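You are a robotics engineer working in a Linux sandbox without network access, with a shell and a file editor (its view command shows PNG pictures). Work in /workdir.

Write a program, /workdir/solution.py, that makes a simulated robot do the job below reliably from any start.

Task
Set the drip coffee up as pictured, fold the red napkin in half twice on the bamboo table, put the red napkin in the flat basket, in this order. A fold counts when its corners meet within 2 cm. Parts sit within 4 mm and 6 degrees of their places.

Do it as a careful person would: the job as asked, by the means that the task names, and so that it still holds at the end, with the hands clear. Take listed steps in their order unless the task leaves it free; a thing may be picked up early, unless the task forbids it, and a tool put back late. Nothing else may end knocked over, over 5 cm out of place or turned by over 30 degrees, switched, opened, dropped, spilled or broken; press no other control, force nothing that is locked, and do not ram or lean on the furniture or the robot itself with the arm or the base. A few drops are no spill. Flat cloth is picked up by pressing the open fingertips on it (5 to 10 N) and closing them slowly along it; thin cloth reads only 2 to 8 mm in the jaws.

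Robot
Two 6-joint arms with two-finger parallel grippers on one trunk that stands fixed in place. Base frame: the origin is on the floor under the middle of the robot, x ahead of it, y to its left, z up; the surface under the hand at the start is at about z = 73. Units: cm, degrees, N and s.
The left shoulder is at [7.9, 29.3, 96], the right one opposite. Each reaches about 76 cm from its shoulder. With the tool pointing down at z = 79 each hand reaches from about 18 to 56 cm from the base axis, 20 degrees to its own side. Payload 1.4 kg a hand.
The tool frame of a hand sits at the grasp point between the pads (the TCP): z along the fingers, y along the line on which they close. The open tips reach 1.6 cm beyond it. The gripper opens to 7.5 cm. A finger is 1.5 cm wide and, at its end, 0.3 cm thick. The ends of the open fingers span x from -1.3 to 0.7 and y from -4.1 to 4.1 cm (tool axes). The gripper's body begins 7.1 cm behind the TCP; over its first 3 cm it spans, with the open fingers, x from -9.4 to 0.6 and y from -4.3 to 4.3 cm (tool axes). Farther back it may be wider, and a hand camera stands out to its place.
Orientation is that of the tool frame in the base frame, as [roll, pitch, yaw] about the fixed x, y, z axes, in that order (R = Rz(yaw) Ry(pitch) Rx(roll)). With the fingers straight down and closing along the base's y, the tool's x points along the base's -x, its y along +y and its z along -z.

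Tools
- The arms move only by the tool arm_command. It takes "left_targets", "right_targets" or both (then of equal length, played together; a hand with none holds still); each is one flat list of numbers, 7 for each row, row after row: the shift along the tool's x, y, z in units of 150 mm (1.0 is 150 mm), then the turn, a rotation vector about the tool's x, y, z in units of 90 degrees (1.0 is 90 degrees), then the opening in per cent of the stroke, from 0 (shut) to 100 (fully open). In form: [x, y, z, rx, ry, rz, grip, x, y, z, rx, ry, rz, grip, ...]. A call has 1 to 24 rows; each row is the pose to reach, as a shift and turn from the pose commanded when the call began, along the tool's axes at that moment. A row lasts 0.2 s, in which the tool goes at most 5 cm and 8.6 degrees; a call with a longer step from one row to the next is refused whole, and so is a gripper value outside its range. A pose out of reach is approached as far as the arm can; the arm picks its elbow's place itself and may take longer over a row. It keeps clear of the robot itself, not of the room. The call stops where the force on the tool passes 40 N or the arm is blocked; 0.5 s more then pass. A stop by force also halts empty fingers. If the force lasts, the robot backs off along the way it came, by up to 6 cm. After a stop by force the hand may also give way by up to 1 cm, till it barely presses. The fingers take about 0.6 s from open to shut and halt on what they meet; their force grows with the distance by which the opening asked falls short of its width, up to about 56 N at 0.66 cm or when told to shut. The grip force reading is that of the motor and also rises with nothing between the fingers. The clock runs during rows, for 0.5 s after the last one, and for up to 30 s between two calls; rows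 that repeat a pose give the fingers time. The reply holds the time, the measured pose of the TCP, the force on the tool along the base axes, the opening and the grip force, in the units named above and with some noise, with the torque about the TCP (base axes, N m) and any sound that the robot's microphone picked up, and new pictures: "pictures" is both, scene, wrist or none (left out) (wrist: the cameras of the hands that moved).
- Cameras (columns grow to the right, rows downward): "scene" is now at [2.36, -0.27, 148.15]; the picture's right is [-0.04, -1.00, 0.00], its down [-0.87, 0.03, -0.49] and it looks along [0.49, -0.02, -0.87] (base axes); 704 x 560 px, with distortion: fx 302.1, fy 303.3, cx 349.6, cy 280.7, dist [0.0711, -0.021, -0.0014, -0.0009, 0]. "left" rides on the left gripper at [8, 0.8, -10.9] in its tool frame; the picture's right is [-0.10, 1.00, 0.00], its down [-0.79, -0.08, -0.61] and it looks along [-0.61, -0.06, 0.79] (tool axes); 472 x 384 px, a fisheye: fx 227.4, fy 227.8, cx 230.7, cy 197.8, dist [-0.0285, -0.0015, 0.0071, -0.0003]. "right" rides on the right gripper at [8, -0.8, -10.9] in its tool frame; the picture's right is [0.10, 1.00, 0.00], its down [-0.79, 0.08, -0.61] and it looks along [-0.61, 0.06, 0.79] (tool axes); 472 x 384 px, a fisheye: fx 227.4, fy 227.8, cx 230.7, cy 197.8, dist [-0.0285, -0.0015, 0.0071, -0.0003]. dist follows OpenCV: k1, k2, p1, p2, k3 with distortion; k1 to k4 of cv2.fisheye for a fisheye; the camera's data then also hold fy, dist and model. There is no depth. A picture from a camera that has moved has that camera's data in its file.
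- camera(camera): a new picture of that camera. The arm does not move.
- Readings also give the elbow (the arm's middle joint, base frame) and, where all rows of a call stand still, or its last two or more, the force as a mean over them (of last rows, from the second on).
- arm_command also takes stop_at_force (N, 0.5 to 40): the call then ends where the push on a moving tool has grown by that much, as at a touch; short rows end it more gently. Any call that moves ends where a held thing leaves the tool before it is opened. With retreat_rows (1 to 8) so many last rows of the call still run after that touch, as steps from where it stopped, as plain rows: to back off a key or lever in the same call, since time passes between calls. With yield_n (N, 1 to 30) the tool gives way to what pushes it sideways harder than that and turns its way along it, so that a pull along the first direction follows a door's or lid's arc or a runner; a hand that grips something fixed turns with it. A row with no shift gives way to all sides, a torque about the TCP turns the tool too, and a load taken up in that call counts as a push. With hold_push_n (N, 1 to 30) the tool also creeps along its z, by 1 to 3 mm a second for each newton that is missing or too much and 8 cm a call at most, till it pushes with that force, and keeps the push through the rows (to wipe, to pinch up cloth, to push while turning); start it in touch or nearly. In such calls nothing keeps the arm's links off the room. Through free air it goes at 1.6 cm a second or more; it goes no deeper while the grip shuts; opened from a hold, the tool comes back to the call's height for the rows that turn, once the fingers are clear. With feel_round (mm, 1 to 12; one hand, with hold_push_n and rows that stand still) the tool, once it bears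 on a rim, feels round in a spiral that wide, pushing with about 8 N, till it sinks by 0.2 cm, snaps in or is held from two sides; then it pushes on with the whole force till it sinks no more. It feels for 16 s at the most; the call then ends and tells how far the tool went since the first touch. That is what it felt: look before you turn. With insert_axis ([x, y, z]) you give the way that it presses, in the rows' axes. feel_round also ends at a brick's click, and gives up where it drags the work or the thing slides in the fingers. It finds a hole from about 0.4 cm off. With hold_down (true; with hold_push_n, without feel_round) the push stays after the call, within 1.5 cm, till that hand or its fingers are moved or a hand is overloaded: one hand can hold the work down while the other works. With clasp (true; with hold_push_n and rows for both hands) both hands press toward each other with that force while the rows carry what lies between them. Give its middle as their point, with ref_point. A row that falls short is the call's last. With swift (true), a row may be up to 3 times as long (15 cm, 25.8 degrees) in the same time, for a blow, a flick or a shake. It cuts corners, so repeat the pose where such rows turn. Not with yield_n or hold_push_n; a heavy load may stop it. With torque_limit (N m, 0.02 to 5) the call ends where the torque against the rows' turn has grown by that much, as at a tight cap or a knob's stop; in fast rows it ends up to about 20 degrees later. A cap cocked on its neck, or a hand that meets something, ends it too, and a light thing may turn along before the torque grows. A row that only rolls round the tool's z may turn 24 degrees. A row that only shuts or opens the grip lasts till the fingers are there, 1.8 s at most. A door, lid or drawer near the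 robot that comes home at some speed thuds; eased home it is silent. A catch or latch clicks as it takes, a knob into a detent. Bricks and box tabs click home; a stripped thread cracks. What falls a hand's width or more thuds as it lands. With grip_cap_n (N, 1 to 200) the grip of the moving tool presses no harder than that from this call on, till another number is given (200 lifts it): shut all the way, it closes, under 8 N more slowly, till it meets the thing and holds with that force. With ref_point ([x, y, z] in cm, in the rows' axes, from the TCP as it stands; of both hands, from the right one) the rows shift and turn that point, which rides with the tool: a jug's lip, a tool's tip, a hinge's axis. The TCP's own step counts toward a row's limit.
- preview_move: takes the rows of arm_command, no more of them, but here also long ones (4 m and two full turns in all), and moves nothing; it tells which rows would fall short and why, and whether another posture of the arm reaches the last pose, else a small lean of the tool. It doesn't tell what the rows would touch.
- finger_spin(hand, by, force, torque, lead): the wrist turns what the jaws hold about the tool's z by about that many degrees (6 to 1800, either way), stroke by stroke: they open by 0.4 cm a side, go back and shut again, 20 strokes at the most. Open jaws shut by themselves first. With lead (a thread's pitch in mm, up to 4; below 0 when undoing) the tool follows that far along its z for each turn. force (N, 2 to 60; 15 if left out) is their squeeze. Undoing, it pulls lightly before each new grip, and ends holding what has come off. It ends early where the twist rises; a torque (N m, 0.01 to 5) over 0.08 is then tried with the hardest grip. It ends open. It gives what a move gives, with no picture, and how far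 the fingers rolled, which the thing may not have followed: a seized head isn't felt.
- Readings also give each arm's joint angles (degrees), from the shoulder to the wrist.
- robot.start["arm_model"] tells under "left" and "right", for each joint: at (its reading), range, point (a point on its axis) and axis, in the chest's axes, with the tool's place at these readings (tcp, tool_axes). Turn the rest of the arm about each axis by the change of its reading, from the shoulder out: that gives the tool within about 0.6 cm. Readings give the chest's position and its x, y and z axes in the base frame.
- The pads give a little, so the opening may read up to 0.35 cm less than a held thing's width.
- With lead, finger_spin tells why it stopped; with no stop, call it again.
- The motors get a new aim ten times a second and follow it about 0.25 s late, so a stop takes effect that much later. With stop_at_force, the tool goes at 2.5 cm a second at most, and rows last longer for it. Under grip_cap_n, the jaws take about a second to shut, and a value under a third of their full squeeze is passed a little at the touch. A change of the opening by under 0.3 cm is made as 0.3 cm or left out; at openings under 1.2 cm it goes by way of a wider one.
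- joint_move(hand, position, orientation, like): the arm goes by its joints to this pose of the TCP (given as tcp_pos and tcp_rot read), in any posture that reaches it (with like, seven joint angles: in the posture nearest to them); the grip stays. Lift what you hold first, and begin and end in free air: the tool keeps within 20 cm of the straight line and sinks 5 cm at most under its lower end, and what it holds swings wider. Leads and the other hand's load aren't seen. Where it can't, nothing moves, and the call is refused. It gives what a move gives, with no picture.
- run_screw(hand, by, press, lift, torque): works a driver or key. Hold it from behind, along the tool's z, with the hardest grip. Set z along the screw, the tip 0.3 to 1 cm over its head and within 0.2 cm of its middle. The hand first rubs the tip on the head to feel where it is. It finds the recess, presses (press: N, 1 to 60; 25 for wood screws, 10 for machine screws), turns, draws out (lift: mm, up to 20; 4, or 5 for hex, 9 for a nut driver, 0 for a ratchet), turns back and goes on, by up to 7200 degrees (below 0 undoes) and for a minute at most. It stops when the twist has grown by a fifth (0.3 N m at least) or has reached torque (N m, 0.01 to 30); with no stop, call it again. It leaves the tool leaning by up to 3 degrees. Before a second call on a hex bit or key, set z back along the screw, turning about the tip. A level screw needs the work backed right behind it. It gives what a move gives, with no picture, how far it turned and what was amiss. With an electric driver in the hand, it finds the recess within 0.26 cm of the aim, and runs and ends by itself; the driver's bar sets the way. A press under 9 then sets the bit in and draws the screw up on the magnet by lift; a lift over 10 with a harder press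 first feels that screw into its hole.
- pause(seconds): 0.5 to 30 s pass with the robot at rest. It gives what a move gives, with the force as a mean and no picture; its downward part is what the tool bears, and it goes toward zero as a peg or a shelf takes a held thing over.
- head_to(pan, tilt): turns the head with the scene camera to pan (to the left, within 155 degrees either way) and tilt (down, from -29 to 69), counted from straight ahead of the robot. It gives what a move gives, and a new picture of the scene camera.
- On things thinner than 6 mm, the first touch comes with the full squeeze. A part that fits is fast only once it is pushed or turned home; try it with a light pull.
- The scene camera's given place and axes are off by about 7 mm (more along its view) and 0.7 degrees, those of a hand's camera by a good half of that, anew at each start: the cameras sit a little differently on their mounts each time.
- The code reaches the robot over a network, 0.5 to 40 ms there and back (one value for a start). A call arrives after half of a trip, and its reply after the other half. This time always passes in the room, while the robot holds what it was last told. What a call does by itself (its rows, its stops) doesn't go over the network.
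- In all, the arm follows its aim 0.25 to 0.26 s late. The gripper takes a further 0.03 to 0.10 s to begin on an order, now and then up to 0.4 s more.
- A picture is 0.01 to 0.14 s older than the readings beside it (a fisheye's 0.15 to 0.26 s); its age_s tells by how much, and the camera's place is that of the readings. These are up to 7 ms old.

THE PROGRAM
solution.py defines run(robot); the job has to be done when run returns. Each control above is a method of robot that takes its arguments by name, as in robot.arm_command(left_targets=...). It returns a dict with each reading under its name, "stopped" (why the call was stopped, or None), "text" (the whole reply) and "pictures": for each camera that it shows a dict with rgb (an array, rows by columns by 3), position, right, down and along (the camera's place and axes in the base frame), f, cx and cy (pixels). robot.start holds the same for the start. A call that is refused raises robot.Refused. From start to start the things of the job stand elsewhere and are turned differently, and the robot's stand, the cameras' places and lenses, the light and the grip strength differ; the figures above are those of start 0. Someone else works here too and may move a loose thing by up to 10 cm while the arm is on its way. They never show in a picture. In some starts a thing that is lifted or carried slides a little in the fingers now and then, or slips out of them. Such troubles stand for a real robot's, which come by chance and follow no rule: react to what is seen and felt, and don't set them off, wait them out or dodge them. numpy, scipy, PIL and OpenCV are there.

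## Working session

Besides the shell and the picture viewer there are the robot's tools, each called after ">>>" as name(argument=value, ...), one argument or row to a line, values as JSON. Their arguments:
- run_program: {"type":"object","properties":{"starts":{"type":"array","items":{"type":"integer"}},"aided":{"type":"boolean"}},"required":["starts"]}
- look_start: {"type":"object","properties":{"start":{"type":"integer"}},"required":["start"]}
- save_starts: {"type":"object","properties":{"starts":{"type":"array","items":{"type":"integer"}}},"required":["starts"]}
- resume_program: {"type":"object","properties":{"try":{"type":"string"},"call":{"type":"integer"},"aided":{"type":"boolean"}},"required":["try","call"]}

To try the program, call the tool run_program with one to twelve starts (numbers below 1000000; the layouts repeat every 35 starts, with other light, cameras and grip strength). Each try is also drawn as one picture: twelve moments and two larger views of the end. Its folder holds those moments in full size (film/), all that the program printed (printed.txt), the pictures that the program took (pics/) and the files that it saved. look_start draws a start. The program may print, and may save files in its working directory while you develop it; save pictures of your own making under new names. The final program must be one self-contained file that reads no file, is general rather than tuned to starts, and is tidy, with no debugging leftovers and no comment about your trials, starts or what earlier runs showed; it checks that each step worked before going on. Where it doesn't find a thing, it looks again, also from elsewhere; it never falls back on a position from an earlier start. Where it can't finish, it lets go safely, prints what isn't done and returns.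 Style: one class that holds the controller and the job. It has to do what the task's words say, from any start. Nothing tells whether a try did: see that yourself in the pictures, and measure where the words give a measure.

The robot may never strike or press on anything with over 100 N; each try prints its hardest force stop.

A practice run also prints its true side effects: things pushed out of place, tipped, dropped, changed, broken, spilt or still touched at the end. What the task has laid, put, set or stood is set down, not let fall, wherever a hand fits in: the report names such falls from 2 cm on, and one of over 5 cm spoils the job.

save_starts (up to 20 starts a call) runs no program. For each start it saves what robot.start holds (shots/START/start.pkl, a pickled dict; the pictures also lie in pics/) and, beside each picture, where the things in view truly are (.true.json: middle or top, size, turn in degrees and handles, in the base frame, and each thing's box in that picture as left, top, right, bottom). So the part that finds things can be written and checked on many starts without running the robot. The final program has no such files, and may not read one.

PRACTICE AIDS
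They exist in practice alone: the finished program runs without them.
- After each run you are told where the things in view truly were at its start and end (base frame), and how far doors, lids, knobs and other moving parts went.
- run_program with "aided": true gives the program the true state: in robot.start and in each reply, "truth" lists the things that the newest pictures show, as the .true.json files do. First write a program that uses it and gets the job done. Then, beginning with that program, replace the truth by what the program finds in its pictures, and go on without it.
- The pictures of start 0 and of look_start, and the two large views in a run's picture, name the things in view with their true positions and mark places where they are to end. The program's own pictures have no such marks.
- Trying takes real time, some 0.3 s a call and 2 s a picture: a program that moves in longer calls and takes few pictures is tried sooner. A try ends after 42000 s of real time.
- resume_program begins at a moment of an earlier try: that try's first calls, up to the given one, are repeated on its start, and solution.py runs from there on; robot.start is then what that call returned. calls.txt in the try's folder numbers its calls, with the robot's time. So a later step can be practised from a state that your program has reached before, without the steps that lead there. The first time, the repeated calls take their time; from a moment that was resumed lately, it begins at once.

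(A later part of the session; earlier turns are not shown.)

```bash
cd /workdir; cat src/10_geom.py src/20_shapes.py src/30_vision.py; cat tmp/mock.py; cat tmp/dbg.py
```

```text
"""Sets up the drip coffee, folds the red napkin twice and lays it in the flat basket.

The arms' readings are off by degrees, so one Kalman filter holds the errors of the arms and the
cameras together with the poses of the things. Each picture updates it by fitting the things' edges.
Units are cm and degrees; a pose is a 4 x 4 matrix.
"""
import contextlib
import itertools

import cv2
import numpy as np
from numpy.linalg import norm
from scipy.optimize import least_squares

TABLE = 73.0
SIDE = {'left': -1, 'right': 1}
JOINT_LOW = np.array([-148, -88, 14, -88, 2, -118])
JOINT_HIGH = np.array([173, 118, 175, 88, 178, 118])
STROKE = 7.5
TIP = 1.6


# ---------------------------------------------------------------- poses and the arm's kinematics

def turn(axis, angle):
    c, s = np.cos(np.radians(angle)), np.sin(np.radians(angle))
    i, j = (axis + 1) % 3, (axis + 2) % 3
    pose = np.eye(4)
    pose[i, i], pose[i, j], pose[j, i], pose[j, j] = c, -s, s, c
    return pose


def shift(x=0.0, y=0.0, z=0.0):
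    pose = np.eye(4)
    pose[:3, 3] = x, y, z
    return pose


def invert(pose):
    back = np.eye(4)
    back[:3, :3] = pose[:3, :3].T
    back[:3, 3] = -pose[:3, 3] @ pose[:3, :3]
    return back


def carry(pose, points):
    return np.asarray(points) @ pose[:3, :3].T + pose[:3, 3]


def twist(vector):
    """The pose for a shift and a rotation vector."""
    pose = shift(*vector[:3])
    pose[:3, :3] = cv2.Rodrigues(np.radians(np.asarray(vector[3:], float)))[0]
    return pose


def untwist(pose):
    axis = np.array([pose[2, 1] - pose[1, 2], pose[0, 2] - pose[2, 0], pose[1, 0] - pose[0, 1]]) / 2
    sine = max(norm(axis), 1e-12)
    angle = np.degrees(np.arctan2(sine, (np.trace(pose) - 2) / 2))
    return np.concatenate([pose[:3, 3], axis * angle / sine])


def blend(start, end, share):
    return start @ twist(untwist(invert(start) @ end) * share)


def heading(vector):
    return np.degrees(np.arctan2(vector[1], vector[0]))


def tool_pose(point, yaw, lean=0.0):
    """Fingers down, then leaning so that they point toward the heading yaw."""
    return shift(*point) @ turn(2, yaw) @ turn(1, 180 - lean)


FLANGE_TO_TOOL = shift(16.63, 0, -4.4) @ turn(1, 90)


def links(hand, q):
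    """The poses of the arm's six joints and of the tool."""
    s = SIDE[hand]
    steps = [shift(6, -30 * s, 96) @ turn(2, s * q[0]), shift(2) @ turn(1, q[1]),
             shift(z=26.4) @ turn(1, q[2] - 90), shift(24.5, 0, 6) @ turn(1, q[3]),
             shift(7.4) @ turn(2, s * (90 - q[4])), turn(0, s * q[5]), FLANGE_TO_TOOL]
    return list(itertools.accumulate(steps, np.matmul))


def joints(hand, pose):
    """The joint angles for a tool pose; out of reach, the elbow is straight."""
    s = SIDE[hand]
    wrist = shift(-6, 30 * s, -96) @ pose @ invert(FLANGE_TO_TOOL)
    swing = heading(wrist[:2, 3])
    wrist = turn(2, -swing) @ wrist
    yaw, pitch = np.degrees(np.arcsin(np.clip(wrist[1, 0], -1, 1))), heading([wrist[0, 0], -wrist[2, 0]])
    roll = heading((turn(2, -yaw) @ turn(1, -pitch) @ wrist)[1:3, 1])
    out, _, up = wrist[:3, 3] - [2, 0, 0] - 7.4 * turn(1, pitch)[:3, 0]
    upper, fore = 26.4, np.hypot(24.5, 6)
    bend = np.arccos(np.clip((out ** 2 + up ** 2 - upper ** 2 - fore ** 2) / (2 * upper * fore), -1, 1))
    shoulder = heading([up, out]) - heading([upper + fore * np.cos(bend), fore * np.sin(bend)])
    elbow = np.degrees(bend) + heading([24.5, 6])
    return np.array([s * swing, shoulder, elbow, pitch - shoulder - elbow + 90, 90 - s * yaw, s * roll])


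# The robot keeps balls of these radii round its wrist, gripper, fingers and camera clear of itself.
GUARD = np.array([6.5, 8.5, 8.8, 7, 4.4])
# An arm's shape as balls: the link that each rides on, its place there and its radius.
ARM_BALLS = np.array([[1, 0, 0, 22, 6.5], [2, 2, 0, 5, 7.5], [2, 11, 0, 6, 5.5], [2, 19, 0, 6, 5.3], [3, 1, 0, 0.5, 5.2],
                      [4, 0, 0, 6, 4.3], [4, 0, 0, 0, 4], [6, -4.4, 0, -15, 3.8], [6, -2, 0, -1.5, 2.2],
                      *([6, x, y, -7.5, 2.8] for x in (-2, -7) for y in (-3.5, 0, 3.5)),
                      [6, 9, 0, -12.4, 2.4], [6, 4, 0, -13, 1.5]])


def room_between(poses):
    """How far the two arms keep apart."""
    on, places, radii = ARM_BALLS[:, 0].astype(int), ARM_BALLS[:, 1:4], ARM_BALLS[:, 4]
    chains = (np.array(links(hand, joints(hand, poses[hand])))[on, :3] for hand in SIDE)
    left, right = (np.einsum('nij,nj->ni', chain[..., :3], places) + chain[..., 3] for chain in chains)
    return (norm(left[:, None] - right, axis=2) - radii[:, None] - radii).min()


def body_room(hand, q):
    """How far the wrist and the hand keep from the robot's own cross beam and shoulder post."""
    chain = links(hand, q)
    points = np.vstack([chain[3][:3, 3], chain[4][:3, 3], carry(chain[6], [[-4.4, 0, -9], [-2, 0, -3], [7, 0, -11]])])
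    beam = norm(np.maximum(abs(points - [0, 0, 83.2]) - [15, 42.5, 0.45], 0), axis=1)
    post = np.hypot(norm(points[:, :2] - [6, -30 * SIDE[hand]], axis=1) - 4, np.maximum(abs(points[:, 2] - 92) - 7, 0))
    return (np.minimum(beam, post) - GUARD).min()


def leeway(hand, pose):
    """Degrees to the nearest joint limit; the last of the elbow's stretch and the robot's body count as limits."""
    q = joints(hand, pose)
    return min((q - JOINT_LOW).min(), (JOINT_HIGH - q).min(), (q[2] - 26) / 2, 2 * body_room(hand, q) - 2)


def joint_loads(hand, q):
    """The torques (N m) of the arm's own weight."""
    chain = links(hand, q)
    spots = [link[:3, 3] for link in chain]
    masses = [(1, 1.5, (spots[1] + spots[2]) / 2), (2, 1.0, (spots[2] + spots[3]) / 2),
              (3, 0.5, (spots[3] + spots[4]) / 2), (5, 0.9, carry(chain[6], [-3, 0, -9]))]
    s = SIDE[hand]
    loads = []
    for i, (axis, sign) in enumerate([(2, s), (1, 1), (1, 1), (1, 1), (2, -s), (0, s)]):
        lever = sum(kg * (middle - spots[i]) for link, kg, middle in masses if link >= i)
        loads.append(sign * chain[i][:3, axis] @ np.cross(lever, [0, 0, -0.0981]))
    return np.array(loads)


def derive(function, x, used, step=0.01):
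    """A function's value and its Jacobian, which is worked out in the used columns only."""
    value = function(x)
    slope = np.zeros((len(value), len(x)))
    for i in used:
        moved = x.copy()
        moved[i] += step
        slope[:, i] = (function(moved) - value) / step
    return value, slope


# ---------------------------------------------------------------- what the things look like

# How an edge shows: its kind, the weights of brightness, blueness and redness, and its half width.
STEP, RIDGE, CONTRAST, LEANING = range(4)
DARK = (STEP, 1.0, 0, 0, 0.06)
STEEL = (LEANING, 0.5, -1.6, 0.6, 0.08)
GLASS = (STEP, 0, -2.5, 2.5, 0.1)
GLASS_RIM = (RIDGE, 0.3, 1.5, -1.5, 0.25)
GREEN = (LEANING, 0.5, -0.5, 3.0, 0.14)
GREEN_RIM = (RIDGE, 0.3, 0, -2.5, 0.28)
WHITE_RIM = (RIDGE, 0.8, 0.4, 0, 0.25)
SKYLINE = (CONTRAST, 0.8, 0.5, 0.5, 0.08)
GROOVE = (RIDGE, -2.5, 0, 0, 0.3)
WICKER = (STEP, 1.3, 0, 0, 0.15)
ANY = (CONTRAST, 0.8, 1.0, 1.0, 0.08)
PINK = (STEP, 0, -1.5, -1.05, 0.15)
# The slopes of the line of sight between which an edge shows, where they aren't the usual ones.
SLOPES = {GREEN_RIM: (0.2, 1), SKYLINE: (-0.05, 0.2)}

# The rings on the server, as x, y and inner radius in its own frame.
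SEATS = {'tumbler': (-3.69, 0.0, 2.55), 'pot': (4.81, 3.6, 2.0), 'tea': (4.81, -3.6, 1.63)}
BOARD, RING_TOP, RING_WALL = 1.2, 1.9, 0.44

# Level edges: look, the half that shows (1 near, -1 far, 0 both), radius, height, and, where they
# aren't zero, the middle and half the straight lengths. Each thing's origin is under its middle.
RINGS = {
    'server': [(DARK, 1, 2.03, 0.0, 0, 0, 6.43, 4.69), (DARK, -1, 2.05, 1.03, 0, 0, 6.4, 4.73)]
    + [(GROOVE, 1, r + RING_WALL, 1.44, x, y) for x, y, r in SEATS.values()]
    + [(GROOVE, -1, r, 1.54, x, y) for x, y, r in SEATS.values()],
    'basket': [(WICKER, 1, 1.7, 0.16, 0, 0, 8.23, 8.23), (WICKER, -1, 1.45, 2.15, 0, 0, 8.3, 8.3)],
    'phin': [(DARK, 0, 2.44, 6.05), (STEEL, 0, 3.68, 0.81)],
    'tea': [(WHITE_RIM, 0, 2.24, 4.13), (ANY, 1, 1.64, 0.05)],
    'pot': [(GREEN_RIM, 0, 1.94, 4.48), (SKYLINE, -1, 2.0, 4.6), (GREEN, 1, 1.8, -0.05)],
    'lid': [(STEEL, 0, 2.9, 0.73), (DARK, -1, 0.74, 2.91), (DARK, 1, 0.74, 1.65)],
    'press': [(STEEL, 0, 2.29, 0.27)],
    'tumbler': [(GLASS_RIM, 0, 2.64, 7.7), (GLASS, 0, 2.17, 0.73), (GLASS, 1, 2.46, 0.07)],
}
# Side walls: look, then radius and height at the bottom and at the top.
WALLS = {
    'phin': [(ANY, 2.72, 1.4, 2.72, 5.2)],
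    'tea': [(ANY, 2.08, 2.2, 2.32, 3.7)],
    'pot': [(GREEN, 1.89, 0.5, 2.02, 4.0)],
    'lid': [(DARK, 0.74, 1.7, 0.74, 2.9)],
    'press': [(ANY, 0.61, 2.8, 0.61, 3.9)],
    'tumbler': [(GLASS, 2.52, 1.0, 2.78, 7.3)],
}
# The open napkin's corners, counter-clockwise from the near left, and how far the hem after each bows out.
CORNERS = np.array([[-15.44, 15.12, 0.15], [-14.91, -15.12, 0.15], [15.45, -15.12, 0.15], [14.9, 15.12, 0.15]])
BOWS = [[-0.39, -0.83, -1.17, -1.25, -1.12, -1.0, -0.96, -1.0, -0.94, -0.69, -0.31],
        [-0.11, -0.21, -0.12, 0.11, 0.39, 0.61, 0.63, 0.46, 0.2, 0.1, 0.02],
        [-0.03, -0.07, -0.04, 0.2, 0.57, 0.75, 0.7, 0.42, 0.15, 0.06, 0.06],
        [-0.36, -0.68, -0.84, -0.82, -0.64, -0.54, -0.47, -0.5, -0.55, -0.44, -0.24]]
# Rings of known colour: radius, height, brightness, and blueness and redness beyond the table's.
COLOURS = {
    'server': [(2.0, 1.0, 0.4, -0.05, 0.15), (5.5, 1.0, 0.4, -0.03, 0.13)],
    'basket': [(3.0, 0.4, 0.72, -0.05, 0.02), (6.0, 0.4, 0.72, -0.05, 0.02)],
    'phin': [(0.7, 6.0, 0.19, 0.29, -0.06), (1.6, 6.0, 0.19, 0.29, -0.06)],
    'tea': [(0.9, 3.3, 0.73, -0.3, -0.03), (1.4, 3.3, 0.73, -0.22, -0.03)],
    'pot': [(0.8, 3.8, 1.13, 0.23, -0.12), (1.94, 4.4, 0.92, 0.19, -0.14)],
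    'lid': [(0.1, 2.5, 0.25, 0.34, -0.13), (2.1, 0.9, 0.7, 0.32, -0.12)],
    'press': [(0.1, 2.0, 0.68, 0.3, -0.11), (1.5, 0.3, 0.7, 0.33, -0.13)],
    'tumbler': [(1.2, 0.8, 0.87, 0.11, -0.07), (1.5, 3.5, 0.9, 0.11, -0.08)],
}
# The room that each part takes, as cylinders: radius, bottom and top.
BODIES = {
    'tumbler': [(2.8, 0, 7.8)],
    'phin': [(2.7, 0, 6.1), (3.7, 0.5, 0.8)],
    'press': [(2.25, 0, 0.2), (0.25, 0, 2.7), (0.6, 2.7, 4.0)],
    'lid': [(2.9, 0, 0.7), (1.8, 0, 1.2), (0.7, 0, 3.1)],
    'pot': [(2.08, 0, 4.6)],
    'tea': [(1.55, 0, 1.5), (2.05, 1.5, 3.0), (2.33, 3.0, 4.2)],
}
HEIGHTS = {name: max(top for _, _, top in body) for name, body in BODIES.items()}
# A finger's outer edge on the camera's side and its inner edge on the far side, from the pad outward.
FINGER_BACK = np.array([[0.49, 0.33, 1.27], [0.5, 0.5, 0.37], [0.51, 0.64, -0.63], [0.52, 0.91, -1.63],
                        [0.54, 1.34, -2.63], [0.55, 1.74, -3.63], [0.56, 2.15, -4.63]])
FINGER_FACE = np.array([[-0.46, -0.02, 1.37], [-1.59, 0.02, 0.47], [-2.68, 0.08, -0.73], [-3.66, 0.14, -1.93],
                        [-4.7, 0.2, -3.13]])


# ---------------------------------------------------------------- finding edges in a picture

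def project(picture, points):
    """The pixels of points given in the camera's frame."""
    x, y, z = np.moveaxis(points, -1, 0)
    k = picture['dist']
    if picture['model'] == 'fisheye':
        r = np.hypot(x, y) + 1e-9
        angle = np.arctan2(r, z)
        a = np.minimum(angle, 1.3) ** 2
        scale = angle * (1 + a * (k[0] + a * (k[1] + a * (k[2] + a * k[3])))) / r
        u, v = x * scale, y * scale
    else:
        x, y = x / np.maximum(z, 1), y / np.maximum(z, 1)
        a = np.minimum(x * x + y * y, 3)
        scale = 1 + a * (k[0] + a * (k[1] + a * k[4]))
        u = x * scale + 2 * k[2] * x * y + k[3] * (a + 2 * x * x)
        v = y * scale + 2 * k[3] * x * y + k[2] * (a + 2 * y * y)
    return np.stack([u * picture['f'] + picture['cx'], v * picture['fy'] + picture['cy']], -1)


def camera_pose(picture):
    u, _, vt = np.linalg.svd(np.array([picture['right'], picture['down'], picture['along']], float).T)
    pose = shift(*picture['position'])
    pose[:3, :3] = u @ vt
    return pose


def colour_planes(rgb):
    """Brightness, blueness and redness, all free of the exposure. Overexposed wood is restored from its blue."""
    smooth = cv2.GaussianBlur(np.asarray(rgb, np.float32), (0, 0), 0.8)
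    burnt = np.clip((smooth[..., :2] - 240) / 10, 0, 1) * np.clip((232 - smooth[..., 2:]) / 12, 0, 1)
    smooth[..., :2] += burnt * np.maximum(smooth[..., 2:] * [1.47, 1.34] - smooth[..., :2], 0)
    grey = smooth.mean(2)
    red, green, blue = np.moveaxis(np.log(smooth + 12), 2, 0)
    light = max(float(np.percentile(grey, 85)), 60.0)
    return np.dstack([grey / light, blue - (red + green) / 2, red - green])


def sample(image, pixels):
    pixels = np.asarray(pixels, np.float32)
    rows = pixels.reshape(-1, pixels.shape[-2], 2)
    parts = [cv2.remap(image, rows[i:i + 30000], None, cv2.INTER_LINEAR) for i in range(0, len(rows), 30000)]
    return np.concatenate(parts).reshape(pixels.shape[:-1] + image.shape[2:])


def edge_rows(points, along, outward, look):
    """Edge points, one a row: place, tangent, outward direction and look."""
    parts = [np.broadcast_to(part, (len(points), np.shape(part)[-1])) for part in (points, along, outward, look)]
    return np.hstack(parts)


def ring_edges(eye, look, half, radius, height, x=0, y=0, long=0, wide=0):
    count = int(np.clip(14 * radius, 10, 36)) // 4 * 4 if long == 0 else 12
    angles = (np.arange(count) + 0.5) * 2 * np.pi / count
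    outward = np.column_stack([np.cos(angles), np.sin(angles), np.zeros(count)])
    points = radius * outward + np.sign(outward) * [long, wide, 0]
    if long:
        run = np.linspace(-1, 1, 13)
        for side in np.array([[1, 0, 0], [0, 1, 0], [-1, 0, 0], [0, -1, 0]]):
            straight = (side + np.outer(run, side[[1, 0, 2]])) * [long, wide, 0] + radius * side
            points, outward = np.vstack([points, straight]), np.vstack([outward, np.tile(side, (len(run), 1))])
    points = points + [x, y, height]
    sight = (eye - points) / norm(eye - points, axis=1)[:, None]
    facing = (sight * outward).sum(1)
    lowest, highest = SLOPES.get(look, (0.12, 1))
    shows = (facing * half >= 0.25 * (look in (GROOVE, SKYLINE))) & (sight[:, 2] > lowest) & (sight[:, 2] <= highest)
    return edge_rows(points, np.cross([0, 0, 1], outward), outward, look)[shows]


def wall_edges(eye, look, r0, z0, r1, z1):
    slope = (r1 - r0) / (z1 - z0)
    cosine = (r0 + slope * (eye[2] - z0)) / max(norm(eye[:2]), 1e-6)
    if cosine > 0.6:
        return np.zeros((0, 14))
    share = np.linspace(0, 1, int(2 * (z1 - z0)) + 1)[:, None]
    rows = []
    for side in (1, -1):
        outward = turn(2, heading(eye) + side * np.degrees(np.arccos(max(cosine, -1))))[:3, 0]
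        bottom, top = r0 * outward + [0, 0, z0], r1 * outward + [0, 0, z1]
        rows.append(edge_rows(bottom + share * (top - bottom), (top - bottom) / (z1 - z0), outward, look))
    return np.vstack(rows)


def hem_edges():
    rows = []
    for start, end, bows in zip(CORNERS, np.roll(CORNERS, -1, 0), BOWS):
< truncated lines 329-363 >
...dges(name, poses, eye):
    """The edges of a thing that no part hides from the eye. The tumbler hides nothing of itself."""
    edges = thing_edges(name, carry(invert(poses[name]), eye))
    if name in SEATS and 'server' in poses:
        points = carry(invert(poses['server']) @ poses[name], edges[:, :3])
        edges = edges[(points[:, 2] > RING_TOP + 0.1) | (norm(points[:, :2] - SEATS[name][:2], axis=1) > 3.2)]
    for other in BODIES.keys() & poses.keys() - {'tumbler'}.intersection([name]):
        there = invert(poses[other])
        points, grow = carry(there @ poses[name], edges[:, :3]), (-0.2 if other == name else 0.25)
        hidden = [behind(points, carry(there, eye), r + grow, z0 - grow, z1 + grow) for r, z0, z1 in BODIES[other]
                  if z1 - z0 + 2 * grow > 0]
        edges = edges[~np.any(hidden + [np.zeros(len(edges), bool)], axis=0)]
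    return edges


def hand_mask(picture, tool, gap):
    """Ones where a hand camera sees past its own hand; tool is the hand's pose in the camera's frame."""
    mask = np.zeros(picture['planes'].shape[:2], np.uint8)
    cv2.circle(mask, (round(picture['cx']), round(picture['cy'])), 228, 1, -1)
    finger = np.vstack([[[0.5, 0, TIP], [0.5, 0.3, TIP]], FINGER_BACK, [[0.6, 2.6, -5.7], [-8, 0.3, -6]],
                        FINGER_FACE[::-1]]) + [0, gap / 2, 0]
    palm = [[0.6, y, -5.3] for y in range(-6, 7)] + [[4, 7, -9], [6, 3, -11], [6, -3, -11], [4, -7, -9]]
    for outline in (finger, finger * [1, -1, 1], palm):
        cv2.fillPoly(mask, [np.round(project(picture, carry(tool, outline))).astype(np.int32)], 0)
    mask[round(picture['cy']) + 75:] = 0
    return cv2.erode(mask, np.ones((7, 7), np.uint8)).astype(np.float32)


def in_picture(picture, pose, edges):
    """The edges' pixels, their outward normals in the picture and their half widths in pixels."""
    points = carry(pose, edges[:, :3])
    pixels = project(picture, points)
    along, outward = (project(picture, points + 0.02 * edges[:, i:i + 3] @ pose[:3, :3].T) - pixels for i in (3, 6))
    normals = along[:, ::-1] * [1, -1] / (norm(along, axis=1)[:, None] + 1e-12)
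    normals *= np.where((normals * outward).sum(1) < 0, -1, 1)[:, None]
    least = np.where(edges[:, 9] == RIDGE, 1.8, 1.1)
    return pixels, normals, np.maximum(edges[:, 13] * picture['f'] / norm(points, axis=1), least)


def strength(picture, edges, pixels, reach):
    """How much the picture looks like the edges at these pixels, when read at reach to both sides."""
    kind, weights = edges[:, 9], edges[:, 10:13].astype(np.float32)
    inner, middle, outer = (sample(picture['planes'], pixels + k * reach) * weights for k in (-1, 0, 1))
    step, ridge = (outer - inner).sum(-1), (2 * middle - inner - outer).sum(-1)
    contrast = norm(outer - inner, axis=-1) - 0.04
    return np.choose(kind.astype(int), [step, ridge, contrast, np.maximum(step, 0.6 * contrast)])


def match(picture, pose, edges, offsets, blur=1.0):
    """How well the edges match, from 0 to 1, for each of many offsets in the camera's frame."""
    _, normals, widths = in_picture(picture, pose, edges)
    pixels = project(picture, (carry(pose, edges[:, :3]) + offsets[:, None]).astype(np.float32))
    value = strength(picture, edges, pixels, normals * np.maximum(widths, blur)[:, None])
    return (np.clip(value / 0.3, -0.5, 1) * sample(picture['clear'], pixels)).mean(1)


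def best_offset(picture, pose, edges, spread):
    """The offset of the best match among those that the pose's covariance allows."""
    middle = carry(pose, edges[:, :3].mean(0))
    lever = np.hstack([pose[:3, :3], pose[:3, :3] @ np.cross(edges[:, :3].mean(0), np.eye(3)) * np.pi / 180])
    spread = lever @ spread @ lever.T + 0.05 ** 2 * np.eye(3)
    optics = derive(lambda point: project(picture, point), middle, range(3))[1]
    flat = optics @ spread @ optics.T
    variances, axes = np.linalg.eigh(flat)
    limits = np.minimum(3.5 * np.sqrt(variances) + 1, 70)
    grid = np.array(list(itertools.product(*(np.arange(-(k // 1.3), k // 1.3 + 1) * 1.3 for k in limits))))
    offsets = grid @ (spread @ optics.T @ np.linalg.solve(flat, axes)).T
    score = match(picture, pose, edges, offsets, 1.5) - 0.008 * (grid ** 2 / (variances + 1)).sum(1)
    return offsets[np.argmax(score)]


def nearest_edges(picture, pose, edges, span):
    """For each edge point: where the picture shows it, its normal and whether it was found."""
    pixels, normals, widths = in_picture(picture, pose, edges)
    steps = np.arange(-span, span + 0.01, 0.5)
    value = strength(picture, edges, pixels + steps[:, None, None] * normals, normals * widths[:, None])
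    best = np.clip(np.argmax(value * np.exp(-0.5 * (steps[:, None] / span) ** 2), 0), 1, len(steps) - 2)
    before, peak, after = (value[best + k, np.arange(len(edges))] for k in (-1, 0, 1))
    offset = 0.5 * (before - after) / np.minimum(before - 2 * peak + after, -1e-6)
    found = (peak > 0.07) & (abs(offset) < 1.5) & (sample(picture['clear'], pixels) > 0.9)
    return pixels + (steps[best] + 0.5 * np.clip(offset, -1.5, 1.5))[:, None] * normals, normals, found


def fit_edges(picture, pose, spread, edges_at):
    """Fits a thing's pose in the camera's frame, from a guess with covariance spread.

    Returns the pose, the share of its edges that were found, and the picture's evidence as a
    matrix and a vector whose difference for a twist of that pose is a standard normal error.
    """
    guess = pose
    pose = shift(*best_offset(picture, pose, edges_at(pose), spread)) @ pose
    for span in (5, 4, 3, 2, 2):
        edges = edges_at(pose)
        if len(edges) < 6:
            return pose, 0.0, None
        pixels, normals, found = nearest_edges(picture, pose, edges, span)
        zoom = picture['f'] / norm(carry(pose, edges[:, :3]), axis=1)
        noise = np.hypot(0.25, np.clip(0.3 * edges[:, 13], 0.025, 0.04) * zoom)
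        for _ in range(2):
            miss, slope = derive(
                lambda v: ((project(picture, carry(pose @ twist(v), edges[:, :3])) - pixels) * normals).sum(1),
                np.zeros(6), range(6))
            weight = found / (1 + (miss / (noise * span * 0.6)) ** 2) / noise / np.sqrt(max(found.sum() / 14, 1))
            matrix, vector = slope * weight[:, None], -miss * weight
            back = untwist(invert(pose) @ guess)
            gain = np.linalg.solve(np.eye(6) + spread @ matrix.T @ matrix, spread @ matrix.T)
            step = back + gain @ (vector - matrix @ back)
            pose, vector, miss = pose @ twist(step), vector - matrix @ step, miss + slope @ step
    basis, matrix = np.linalg.qr(matrix)
    return pose, np.mean(found & (abs(miss) < 2.5 * noise)), (matrix, basis.T @ vector)
# kinematic dry run of the napkin steps on layouts: worst joint leeway, hand-hand room, clearance
import sys,traceback
from plan2 import *
import core,re
src=open('/workdir/tmp/x2.py').read();V=eval(re.search(r'^V=(.*)$',src,re.M)[1]);core.V=V
def rpy(T):
    R=T[:3,:3];return [np.degrees(np.arctan2(R[2,1],R[2,2])),np.degrees(-np.arcsin(R[2,0])),np.degrees(np.arctan2(R[1,0],R[0,0]))]
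class Fake:
    Refused=KeyError
    def __init__(s,P):
        s.P=P;s.T={h:tool_pose([22,-41*SIDE[h],100],-20*SIDE[h]) for h in SIDE};s.g={h:7.5 for h in SIDE};s.t=0;s.w={};s.start=s.rep();s.n=0
    def rep(s):
        r={'stopped':None,'text':'','clock':s.t,'pictures':{h:dict(position=[0,0,0],right=[1,0,0],down=[0,1,0],along=[0,0,1]) for h in (*SIDE,'scene')}}
        for h in SIDE: r.update({h+'_tcp_pos':s.T[h][:3,3],h+'_tcp_rot':rpy(s.T[h]),h+'_finger_gap':max(s.g[h],.2),h+'_joint angles':[0]*7,h+'_force':[0,0,0],h+'_moment':[0,0,0]})
        return r
    def arm_command(s,left_targets=None,right_targets=None,**o):
        R={h:np.reshape(t,(-1,7)) for h,t in (('left',left_targets),('right',right_targets)) if t};T0=dict(s.T);s.n+=1
        w='>'.join(f.name for f in traceback.extract_stack() if f.name in Job.__dict__ and f.name not in('play','glide','go'))
        for i in range(len(next(iter(R.values())))):
            s.t+=.2
            for h,r in R.items():
                T=T0[h]@twist(r[i,:6]*np.repeat([15,90],3));d=untwist(invert(s.T[h])@T)
                if 'hold_push_n' not in o: assert norm(d[:3])<5 and norm(d[3:])<8.6,(w,d)
                if 'hold_push_n' in o: T=T@shift(z=max(carry(T,TIPS)[2]-73.1,0)/-T[2,2])
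                s.T[h]=T;s.g[h]=r[i,6]*.075
                if V.get('vv') and h=='right' and 'second_fold>re' in w: print(w,carry(T,TIPS),np.array(rpy(T)),'%.1f %.1f'%(clearance([T],s.g[h],s.P,('table','basket')),room_between(s.T)),min(s.P,key=lambda n:clearance([T],s.g[h],{n:s.P[n]})))
                m=s.w.setdefault(w.split('>')[0],{})
                for k,v in ((h[0]+'lee',leeway(h,T)),(h[0]+'clr',clearance([T],s.g[h],s.P,('table','basket'))),('room',room_between(s.T))):
                    if v<m.get(k,(99,))[0]: m[k]=(v,w.split('>',1)[-1])
        return s.rep()
    def joint_move(s,**k): return s.rep()
    def head_to(s,**k): return s.rep()
class M(Job):
    def P(s,*a): pass
    def observe(s,*a): return set(FOUND)
    def spot_corner(s,h,f,*a): return np.zeros(3)
    spot_side=spot_corner
    def lever(s,*a): return 0
    left_behind=lever
    def find_napkin(s):
        s.survey();s.k=getattr(s,'k',-1)+1
        if s.k in(1,2) :
            F=s.last[0];B=carry(F,[7,15,0])[0]-max(V['far'],s.edge+18)
            C=carry(F,[[0,15,0],[0,-15,0],[15,-15,0],[15,15,0]] if s.k==1 else [[0,15-B,0],[0,-B,0],[15,-B,0],[15,15-B,0]])
            s.corners=cloth_corners(C,s.yaw)[0]
        s.cloth=s.corners
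        return np.array([15,15])
    def swivel(s,a,b):
        Job.swivel(s,a,b);s.corners=carry(b@invert(a),s.corners);s.yaw=heading(b[:2,0]);s.note_+=' sw%s'%b[:2,3]
    def share_in_basket(s): s.find_napkin();s.q_=getattr(s,'q_',-1)+1;return s.q_
    def draw_back(s,f,w):
        Job.draw_back(s,f,w)
        if w: s.last=strip_site(s.poses(),s.edge,s.corners[:,1].max()),0
    def fit_open_napkin(s): s.put('napkin',flat_frame(s.corners.mean(0),0),[0]*6)
    def say(s,t,hands): s.note_=getattr(s,'note_','')+' '+t+str([s.tilts[h].round() for h in hands]).replace(' ','').replace('.','')
    def track(s,f,d,side,*a):
        if side<0: s.say('a',SIDE)
        Job.track(s,f,d,side,*a)
    def pressed(s,f,*a): s.say('p',f);s.at=carry(s.tool(list(f)[0]),TIPS)
    def touch(s,aims,*a): Job.touch(s,aims,*a);s.say('t',aims)
    def open_toward(s,hands,*a):
        s.say('',hands);Job.open_toward(s,hands,*a)
        if s.k>=2: s.corners=s.corners+(carry(s.tool(list(hands)[0]),TIPS)-s.at)*[1,1,0]
def dry(k,steps=None,v=False):
    P,C,edge=world(k);f=Fake(P);j=M(f);j.x[:]=0;j.missed=set();j.corners=C;j.edge=edge
    for n in FOUND: j.put(n,P[n],[0]*6)
    j.fixtures['card']=P['card'];out=''
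    for st in steps or ('first_fold','second_fold','stow')[:2+V['stow']]:
        try: j.find_napkin();getattr(j,st)()
        except Exception: traceback.print_exc();break
        st=st;out+=' | '+st[:5]+' '+' '.join('%s %.1f %s'%(k,*x) for k,x in f.w.get(st,{}).items() if x[0]<(2 if 'lee' in k else .3))
        if v and st[0]=='f': out+=' at %s th%.0f'%(j.last[0][:2,3],heading(j.last[0][:2,1]))
    print(k,'t%.0f n%d'%(f.t,f.n),out,j.note_.replace('array','').replace('(','').replace(')',''),flush=True)
if __name__=='__main__':
    for a in sys.argv[1:]:
        if '=' in a: exec('V[%r]=%s'%tuple(a.split('=',1)))
        elif a.endswith('.py'): exec(open(a).read())
        else: dry(int(a),v=True)


# ======== DEBUG WRAPPER (development only)
import pickle, time, sys, traceback, copy
np.set_printoptions(precision=2, suppress=True, linewidth=220)
NM = {'server': 'coffee server', 'basket': 'flat basket', 'phin': 'phin cup', 'tea': 'small tea cup', 'pot': 'milk pot', 'lid': 'phin lid', 'press': 'phin press', 'tumbler': 'small tumbler'}
_fit = fit_edges
SHARES = []
def fit_edges(*a):
    r = _fit(*a); SHARES.append(r[1]); return r
class Dbg(Job):
    def __init__(s, robot):
        s.f = open('out.txt', 'w'); s.pk = open('log.pkl', 'wb'); s.truth = {}; s.n = 0; s.nobs = 0; s.t0 = time.time()
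        Job.__init__(s, robot); s.take_truth(robot.start)
    def P(s, *a): print(*a, file=s.f, flush=True)
    def take_truth(s, r):
        for t in r.get('truth') or []: s.truth[t['name']] = t
    def where(s): return '>'.join(f.name for f in traceback.extract_stack() if f.name in Job.__dict__ and f.name not in ('run', 'note', 'play', 'glide', 'attempt', 'place', 'step', 'observe', 'go', 'fold', 'stow', 'glance'))[-60:]
    def state(s): return copy.deepcopy({k: v for k, v in s.__dict__.items() if k not in ('robot', 'f', 'pk', 'pictures', 'reading')} | {'reading': {k: v for k, v in s.reading.items() if k not in ('pictures', 'text')}})
    def note(s, r):
        s.n += 1; s.take_truth(r); Job.note(s, r)
    def play(s, rows, look=False, **o):
        try: return Job.play(s, rows, look, **o)
        finally: s.report(rows)
    def report(s, rows):
        r = s.reading
        for h in rows:
            s.P('#%d t%.0f w%.0f' % (s.n, r['clock'], time.time() - s.t0), s.where(), h[0], len(rows[h]), s.tool(h)[:3, 3], 'lag', (s.read(h) - s.aim[h])[:3, 3], 'F', r[h + '_force'], 'gap', r[h + '_finger_gap'], r[h + '_finger_force'], (r['stopped'] or ''.join(str(v) for k, v in r.items() if 'out of reach' in k))[:90])
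    def see(s, c, name):
        k = len(SHARES); r = Job.see(s, c, name)
        if SHARES[k:]: s.line += ' %s%s%s' % (name[:3], {True: ':', False: '!', None: '?'}[r], '/'.join('%d' % (100 * v) for v in SHARES[k:]))
        return r
    def observe(s, c, p):
        pickle.dump(dict(i=s.nobs, n=s.n, where=s.where(), cam=c, pic={k: v for k, v in p.items() if k != 'rgb'}, png=cv2.imencode('.png', p['rgb'])[1], state=s.state()), s.pk); s.pk.flush()
        s.line = ''; r = Job.observe(s, c, p); extra = ''
        for name in STACKING:
            if name in s.anchor and name not in s.placed and all(n in s.anchor for n in supports(name)):
                d = s.pose(name)[:3, 3] - seat(name, s.poses())[:3, 3]; extra = ' | %s off %s tilt %.1f' % (name, d, s.off_seat(name)[2])
                sup = STACKING[name][0]
                if NM[name] in s.truth and NM[sup] in s.truth:
                    def mid(n): return carry(s.pose(n), [0, 0, {'server': .95}.get(n) or max(b[2] for b in BODIES[n]) / 2])
                    extra += ' ERR %s ttilt %s' % (mid(name) - mid(sup) - np.subtract(s.truth[NM[name]]['centre'], s.truth[NM[sup]]['centre']), s.truth[NM[name]].get('tilt'))
                break
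        s.P('  obs%d' % s.nobs, c[0], s.line, extra); s.nobs += 1
        return r
def run(robot):
    j = Dbg(robot); import builtins
    def pr(*a, **k):
        if 'file' not in k: j.P('>>', *a)
        else: builtins.print(*a, **k)
    globals()['print'] = pr
    try: j.run()
    except (Exception, KeyboardInterrupt):
        j.P(traceback.format_exc()); print(traceback.format_exc()[-100:])
    j.P('END', j.n, time.process_time())
```

```bash
cd /workdir/tmp; python3 seq.py 049 F1 F2 SW cap END | sed 's/{.*}//' | cut -c1-135; cat f41.py; cat f56.py; cat f60.py
```

```text
1085  ['Done.']
   F1  #145 a  9 0-3  0.6,-1.5, 0.1 | 1-2  1.0,-0.3, 0.1
   F2  #181 a 26 c0  0.3, 0.4, 0.0 | c1 -2.0, 0.2, 0.9 | c2 -13.6,-6.7, 1.5 MAX 15.7 xy 15.6
   SW  #186 a100 c0  0.3, 0.2, 0.0 | c1 -2.0, 0.0, 0.9 | c2 -13.8,-6.7, 1.0 MAX 15.8 xy 15.8
   cap #192 a101 c0  0.4, 0.5, 0.0 | c1 -1.9, 0.1, 0.9 | c2 -13.0,-7.2, 1.5 MAX 15.6 xy 15.5
   END #198 a 95 c0  0.3, 0.5, 0.0 | c1 -1.8,-0.1, 0.9 | c2 -10.6,-8.9, 0.8 MAX 14.4 xy 14.4
1087  ['the tumbler has been moved', "the fingers did not catch both of the napkin's ", "the fingers did not catch both of the napkin's
   F1  #129 a 14 0-3  0.4,-0.9, 0.0 | 1-2  0.6, 0.4, 0.2
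   F2  #145 a 17 0-3  0.4,-0.8, 0.2 | 1-2  0.4, 0.5, 0.6
   F2  #164 a 18 0-3  0.3, 0.1, 0.1 | 1-2  0.4, 0.6, 0.4
   F2  #203 a 23 c0  0.2, 1.1, 0.0 | c1  0.9, 1.7, 0.4 | c2  1.0, 0.6, 0.3 MAX 2.0 xy 1.9
1090  ['Done.']
   F1  #139 a 11 0-3 -0.1,-0.8, 0.2 | 1-2  0.2,-1.2, 0.1
   F2  #175 a 17 c0 -0.0, 0.2, 0.0 | c1  0.4,-0.2, 1.2 | c2 -0.1, 0.9, 0.6 MAX 1.3 xy 1.2
   SW  #180 a 89 c0 -0.1, 0.3, 0.0 | c1  0.2,-0.2, 1.1 | c2 -0.4, 1.3, 0.6 MAX 1.7 xy 1.6
   cap #186 a 90 c0  0.1, 0.3, 0.1 | c1 -0.3,-0.4, 1.2 | c2 -1.4, 1.0, 0.6 MAX 1.9 xy 1.8
   END #192 a 96 c0 -0.1, 0.2, 0.0 | c1 -0.7,-0.6, 1.3 | c2 -1.3, 0.6, 0.6 MAX 1.7 xy 1.5
1092  ['the tumbler has been moved', 'the phin slipped out of the fingers', '                                              ^']
   F1  #164 a 11 0-3  0.7,-1.3, 0.1 | 1-2  0.9,-0.3, 0.1
   F2  #203 a 10 c0  0.8,-0.2, 0.0 | c1  2.5,-1.6, 0.0 | c2  2.2,-1.4, 0.2 MAX 3.0 xy 3.0
   SW  #208 a 95 c0  0.7,-0.3, 0.0 | c1  2.0,-0.3, 0.0 | c2  1.8,-0.4, 0.7 MAX 2.0 xy 2.0
1094  ['Done.']
   F1  #121 a 14 0-3 -0.7,-0.4, 0.3 | 1-2 -0.4,-1.1, 0.2
   F2  #157 a 18 c0 -0.9, 1.4, 0.1 | c1  0.6,-0.1, 0.8 | c2 -1.1, 2.0, 0.4 MAX 2.8 xy 2.7
   SW  #162 a 86 c0 -0.9, 1.3, 0.1 | c1  0.7,-0.1, 0.7 | c2 -1.2, 2.1, 0.5 MAX 2.9 xy 2.9
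   cap #168 a 90 c0 -0.8, 1.5, 0.1 | c1  0.8,-0.1, 0.8 | c2 -1.7, 2.1, 0.0 MAX 3.4 xy 3.3
   END #174 a 86 c0 -0.8, 1.3, 0.1 | c1  0.6,-0.5, 1.5 | c2 -1.5, 1.7, 0.0 MAX 3.4 xy 3.0
1097  ['Done.']
   F1  #110 a 10 0-3  0.6,-1.8, 0.2 | 1-2  0.9,-0.4, 0.1
   F2  #146 a 15 c0  1.0,-0.3, 0.0 | c1  1.4,-0.5, 1.0 | c2  1.2, 0.6, 0.8 MAX 1.8 xy 1.5
   SW  #151 a 95 c0  1.0,-0.3, 0.0 | c1  1.4,-0.5, 1.0 | c2  1.4, 0.5, 1.0 MAX 1.8 xy 1.5
   cap #157 a100 c0  0.9,-0.2, 0.0 | c1  1.1,-0.6, 1.1 | c2  1.0, 0.4, 1.0 MAX 1.7 xy 1.3
   END #163 a 96 c0  1.0,-0.2, 0.0 | c1  0.4,-0.2, 1.1 | c2 -0.6, 1.2, 0.8 MAX 2.2 xy 2.1
1101  ['the fingers missed the phin', 'Done.']
   F1  #153 a  8 0-3  0.4,-0.7, 0.7 | 1-2  1.1, 0.4, 0.0
   F2  #189 a 10 c0  0.5, 0.6, 0.0 | c1  0.8,-0.0, 0.6 | c2 -0.1,-0.7, 0.6 MAX 1.6 xy 1.5
   SW  #194 a 91 c0  0.4, 0.6, 0.0 | c1  0.8,-0.1, 0.6 | c2 -0.1,-0.5, 0.7 MAX 1.4 xy 1.2
   cap #200 a 97 c0  0.5, 0.6, 0.0 | c1  0.4,-0.0, 0.6 | c2 -0.5,-0.4, 0.7 MAX 1.6 xy 1.4
   END #206 a 98 c0  0.3, 0.8, 0.0 | c1  0.1, 0.2, 0.5 | c2 -1.0, 0.2, 0.7 MAX 1.6 xy 1.4
1105  ['Done.']
   F1  #126 a  8 0-3  0.2,-1.3, 0.1 | 1-2  1.6,-0.3, 0.1
   F2  #162 a 15 c0  0.7,-0.6, 0.0 | c1  0.3, 0.4, 0.5 | c2  0.7, 0.0, 0.4 MAX 1.2 xy 1.1
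   SW  #167 a 98 c0  0.6,-0.6, 0.0 | c1  0.4, 0.6, 0.4 | c2  0.7, 0.2, 0.5 MAX 1.2 xy 1.2
   cap #173 a100 c0  0.6,-0.6, 0.0 | c1  0.2, 0.6, 0.5 | c2  0.5, 0.2, 0.5 MAX 1.3 xy 1.3
   END #179 a 90 c0  0.1,-0.6, 0.0 | c1 -0.4, 0.6, 0.5 | c2 -0.2, 0.3, 0.5 MAX 1.4 xy 1.3
1108  ['                                              ^']
   F1  #184 a 11 0-3  0.7,-1.3, 0.1 | 1-2  1.5, 0.6, 0.0
1113  ['the tea does not sit in its place', 'there is no room to handle the tea', 'there is no room to handle the tea', 'the fingers mi
   F1  #143 a  7 0-3  0.8,-2.0, 0.3 | 1-2  2.1, 0.1, 0.1
   F2  #179 a 20 c0  1.0,-1.1, 0.0 | c1 -0.5,-0.0, 0.6 | c2 -11.7,-7.3, 1.5 MAX 14.2 xy 14.1
   SW  #184 a 99 c0  0.9,-1.1, 0.0 | c1 -0.5, 0.1, 0.5 | c2 -11.8,-7.2, 1.1 MAX 14.2 xy 14.1
   cap #190 a102 c0  1.1,-1.0, 0.0 | c1 -0.3,-0.0, 0.6 | c2 -12.1,-7.8, 1.2 MAX 14.9 xy 14.9
   END #196 a105 c0  1.5,-1.0, 0.1 | c1 -0.1,-0.3, 0.6 | c2 -9.0,-10.3, 1.2 MAX 14.0 xy 14.0
1116  ['Done.']
   F1  #126 a 12 0-3  0.4,-0.4, 0.8 | 1-2  0.9, 0.9, 0.0
   F2  #162 a  9 c0 -0.2, 2.2, 0.2 | c1  2.1, 1.3, 0.0 | c2 -0.9, 2.2, 0.5 MAX 3.2 xy 3.1
   SW  #167 a 74 c0 -0.2, 2.2, 0.2 | c1  2.1, 1.3, 0.0 | c2 -1.1, 2.5, 0.3 MAX 3.5 xy 3.4
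   cap #173 a 77 c0 -0.2, 2.2, 0.2 | c1  2.1, 1.0, 0.0 | c2 -1.8, 2.0, 0.3 MAX 4.1 xy 4.1
   END #179 a 89 c0 -0.1, 2.1, 0.2 | c1  1.8, 0.7, 2.4 | c2 -1.9, 1.8, 0.2 MAX 4.4 xy 3.9
1118  ['Done.']
   F1  #160 a  8 0-3  0.5,-0.9, 0.2 | 1-2  0.8,-0.0, 0.1
   F2  #196 a  6 c0  0.5, 0.1, 0.1 | c1  2.7,-0.5, 0.0 | c2  2.3,-1.2, 0.1 MAX 2.7 xy 2.7
   SW  #201 a 95 c0  0.5, 0.1, 0.1 | c1  2.6,-0.5, 0.0 | c2  2.2,-1.2, 0.2 MAX 2.6 xy 2.6
   cap #207 a 94 c0  0.6, 0.2, 0.1 | c1  2.2,-1.4, 0.0 | c2  0.7,-1.6, 0.4 MAX 2.6 xy 2.6
   END #213 a 84 c0  0.5, 0.0, 0.1 | c1  1.6,-1.9, 2.4 | c2  0.3,-1.4, 1.5 MAX 3.4 xy 2.4
# f41.py RUN...: fold-2 packet length seen by the left wrist at each waypoint vs the outcome
from seq import *
import re
ims=[];D=[]
for run in sys.argv[1:]:
  for d in sorted(glob.glob('/workdir/runs/'+run+'_*')):
    L=load(d.split('/')[-1]);P=phases(L);F=[e for t,e in P if t=='F2' and not offsets(e)[0]]
    if not F: continue
    E=[e for e in L if 'second_fold' in e['where'] and e['cam']=='left'];i=max(n for n,e in enumerate(E) if e['where'].endswith('open_toward'))
    Cf=offsets(F[-1])[2];pl=[x for t_,x in P if t_=='pinl'][-1];a=offsets(pl)[1];R=turn(2,a)[:3,:3]
    s='';row=[]
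    for e in E[i-5:i+2]+[E[-1]]:
        j=job(e);p=j.develop('left',pic(e));C=np.array(e['state']['truth']['red napkin']['own_corners']);tip=carry(j.tool('left'),TIPS)
        fr=flat_frame(C[3],a+180);k=j.spot_corner('left',fr,1,4)
        if k is None: s+='      None      |';row.append([np.nan]*3);continue
        S=(cloth_spots(p,j.eye('left'))-fr[:3,3]-k)@R;B=S[(S[:,1]<-1.5)&(S[:,1]>-4)]
        l=-np.quantile(B[:,0],.004);t=(tip-fr[:3,3]-k)@R;s+=' %5.1f %3.1f %4.1f |'%(t[0],t[2],l);row.append([t[0],t[2],l])
    base=max(Cf[0,0],0);print(run,d[-4:],s,'c1 %4.1f c2 %4.1f'%(Cf[1,0]-base,Cf[2,0]-base));D.append((run,row,Cf[1,0]-base,Cf[2,0]-base))
pickle.dump(D,open('f41.pkl','wb'))
# f56.py hand RUN..: replays the fold-1 looks with the gauge; change of the believed tip vs the true held corner
from seq import *
hand=sys.argv[1];c=3 if hand=='left' else 2;D=[]
for run in sys.argv[2:]:
  for d in sorted(glob.glob('/workdir/runs/'+run+'_*')):
    L=load(d.split('/')[-1]);P=phases(L);F1=[e for t,e in P if t=='F1'];F=[e for t,e in P if t in('F2','pre') and not offsets(e)[0]]
    if not F1: continue
    E=[e for e in L if 'first_fold' in e['where'] and e['cam']==hand];i=max(n for n,e in enumerate(E) if e['where'].endswith('open_toward'))
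    i=max(n for n,e in enumerate(E[:i]) if e['where'].endswith('lead'))+1
    _,a,C1,_=offsets(F1[0]);R=turn(2,a)[:3,:3];s='';j=None
    for n,e in enumerate(E[i-4:i]):
        j0=job(e);j0.observe(hand,pic(e))
        if j is None: j=job(e)
        else: j.note(e['state']['reading'])
        j.observe(hand,pic(e));C=np.array(e['state']['truth']['red napkin']['own_corners']);fr=flat_frame(C[c],a-90)
        x=j.x.copy()
        if n<3: j.gauge(hand,fr,6)
        k,k0=(q.spot_corner(hand,fr,SIDE[hand],6) for q in (j,j0))
        t=carry(j.tool(hand),TIPS)-carry(j0.tool(hand),TIPS)
        if k is not None and k0 is not None: t=t-k+k0
        s+=' %s%4.1f,%4.1f,%4.1f |'%('*' if (x!=j.x).any() else ' ',*(t@R))
    rel=(carry(j.tool(hand),TIPS)-fr[:3,3]-(k if k is not None else np.nan))@R
    held=(C[3-c]-C[c])@R;res=C1[0] if hand=='left' else C1[1]-C1[2]
    print(run,d[-4:],s,'tip %4.1f,%4.1f,%3.1f'%tuple(rel),'held %4.1f,%4.1f,%3.1f'%tuple(held),'res %4.1f,%4.1f'%tuple(res[:2]),'fin %4.1f,%4.1f'%tuple((offsets(F[-1])[2][0])[:2]) if F and c==3 else '','lean %.0f'%j.tilts[hand][1])
# f60.py RUN...: left tip v relative to the seen corner at the fold-2 waypoints
from seq import *
import re
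for run in sys.argv[1:]:
  for d in sorted(glob.glob('/workdir/runs/'+run+'_*')):
    L=load(d.split('/')[-1]);P=phases(L);F=[e for t,e in P if t=='F2' and not offsets(e)[0]]
    if not F: continue
    E=[e for e in L if 'second_fold' in e['where'] and e['cam']=='left'];i=max(n for n,e in enumerate(E) if e['where'].endswith('open_toward'))
    Cf=offsets(F[-1])[2];pl=[x for t_,x in P if t_=='pinl'][-1];a=offsets(pl)[1];R=turn(2,a)[:3,:3];s=''
    for e in E[i-4:i+1]:
        j=job(e);p=j.develop('left',pic(e));C=np.array(e['state']['truth']['red napkin']['own_corners']);tip=carry(j.tool('left'),TIPS)
        fr=flat_frame(C[3],a+180);k=j.spot_corner('left',fr,1,4)
        if k is None: s+='    None    |';continue
        t=(tip-fr[:3,3]-k)@R;H=(C-C[3])@R;s+=' %4.1f (%4.1f %4.1f %4.1f) |'%(t[1],H[0,1],H[1,1],H[2,1])
    j=job(E[i-2]);way=turn(2,heading(carry(j.tool('left'),TIPS)-carry(j.tool('right'),TIPS)))[:3,0];pull=[side*way@(j.read(h)-j.aim[h])[:3,3] for h,side in SIDE.items()]
    o=open(d+'/out.txt').read();m=re.findall(r'@ pressed l obs \d+ miss (\[.*?\])',o)
    print(run,d[-4:],s,'fin %4.1f %4.1f %4.1f'%tuple(Cf[:3,1]),'pull %.2f %.2f'%tuple(pull),m[-1],'sep %.1f'%norm(carry(j.tool('left'),TIPS)-carry(j.tool('right'),TIPS)))
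```

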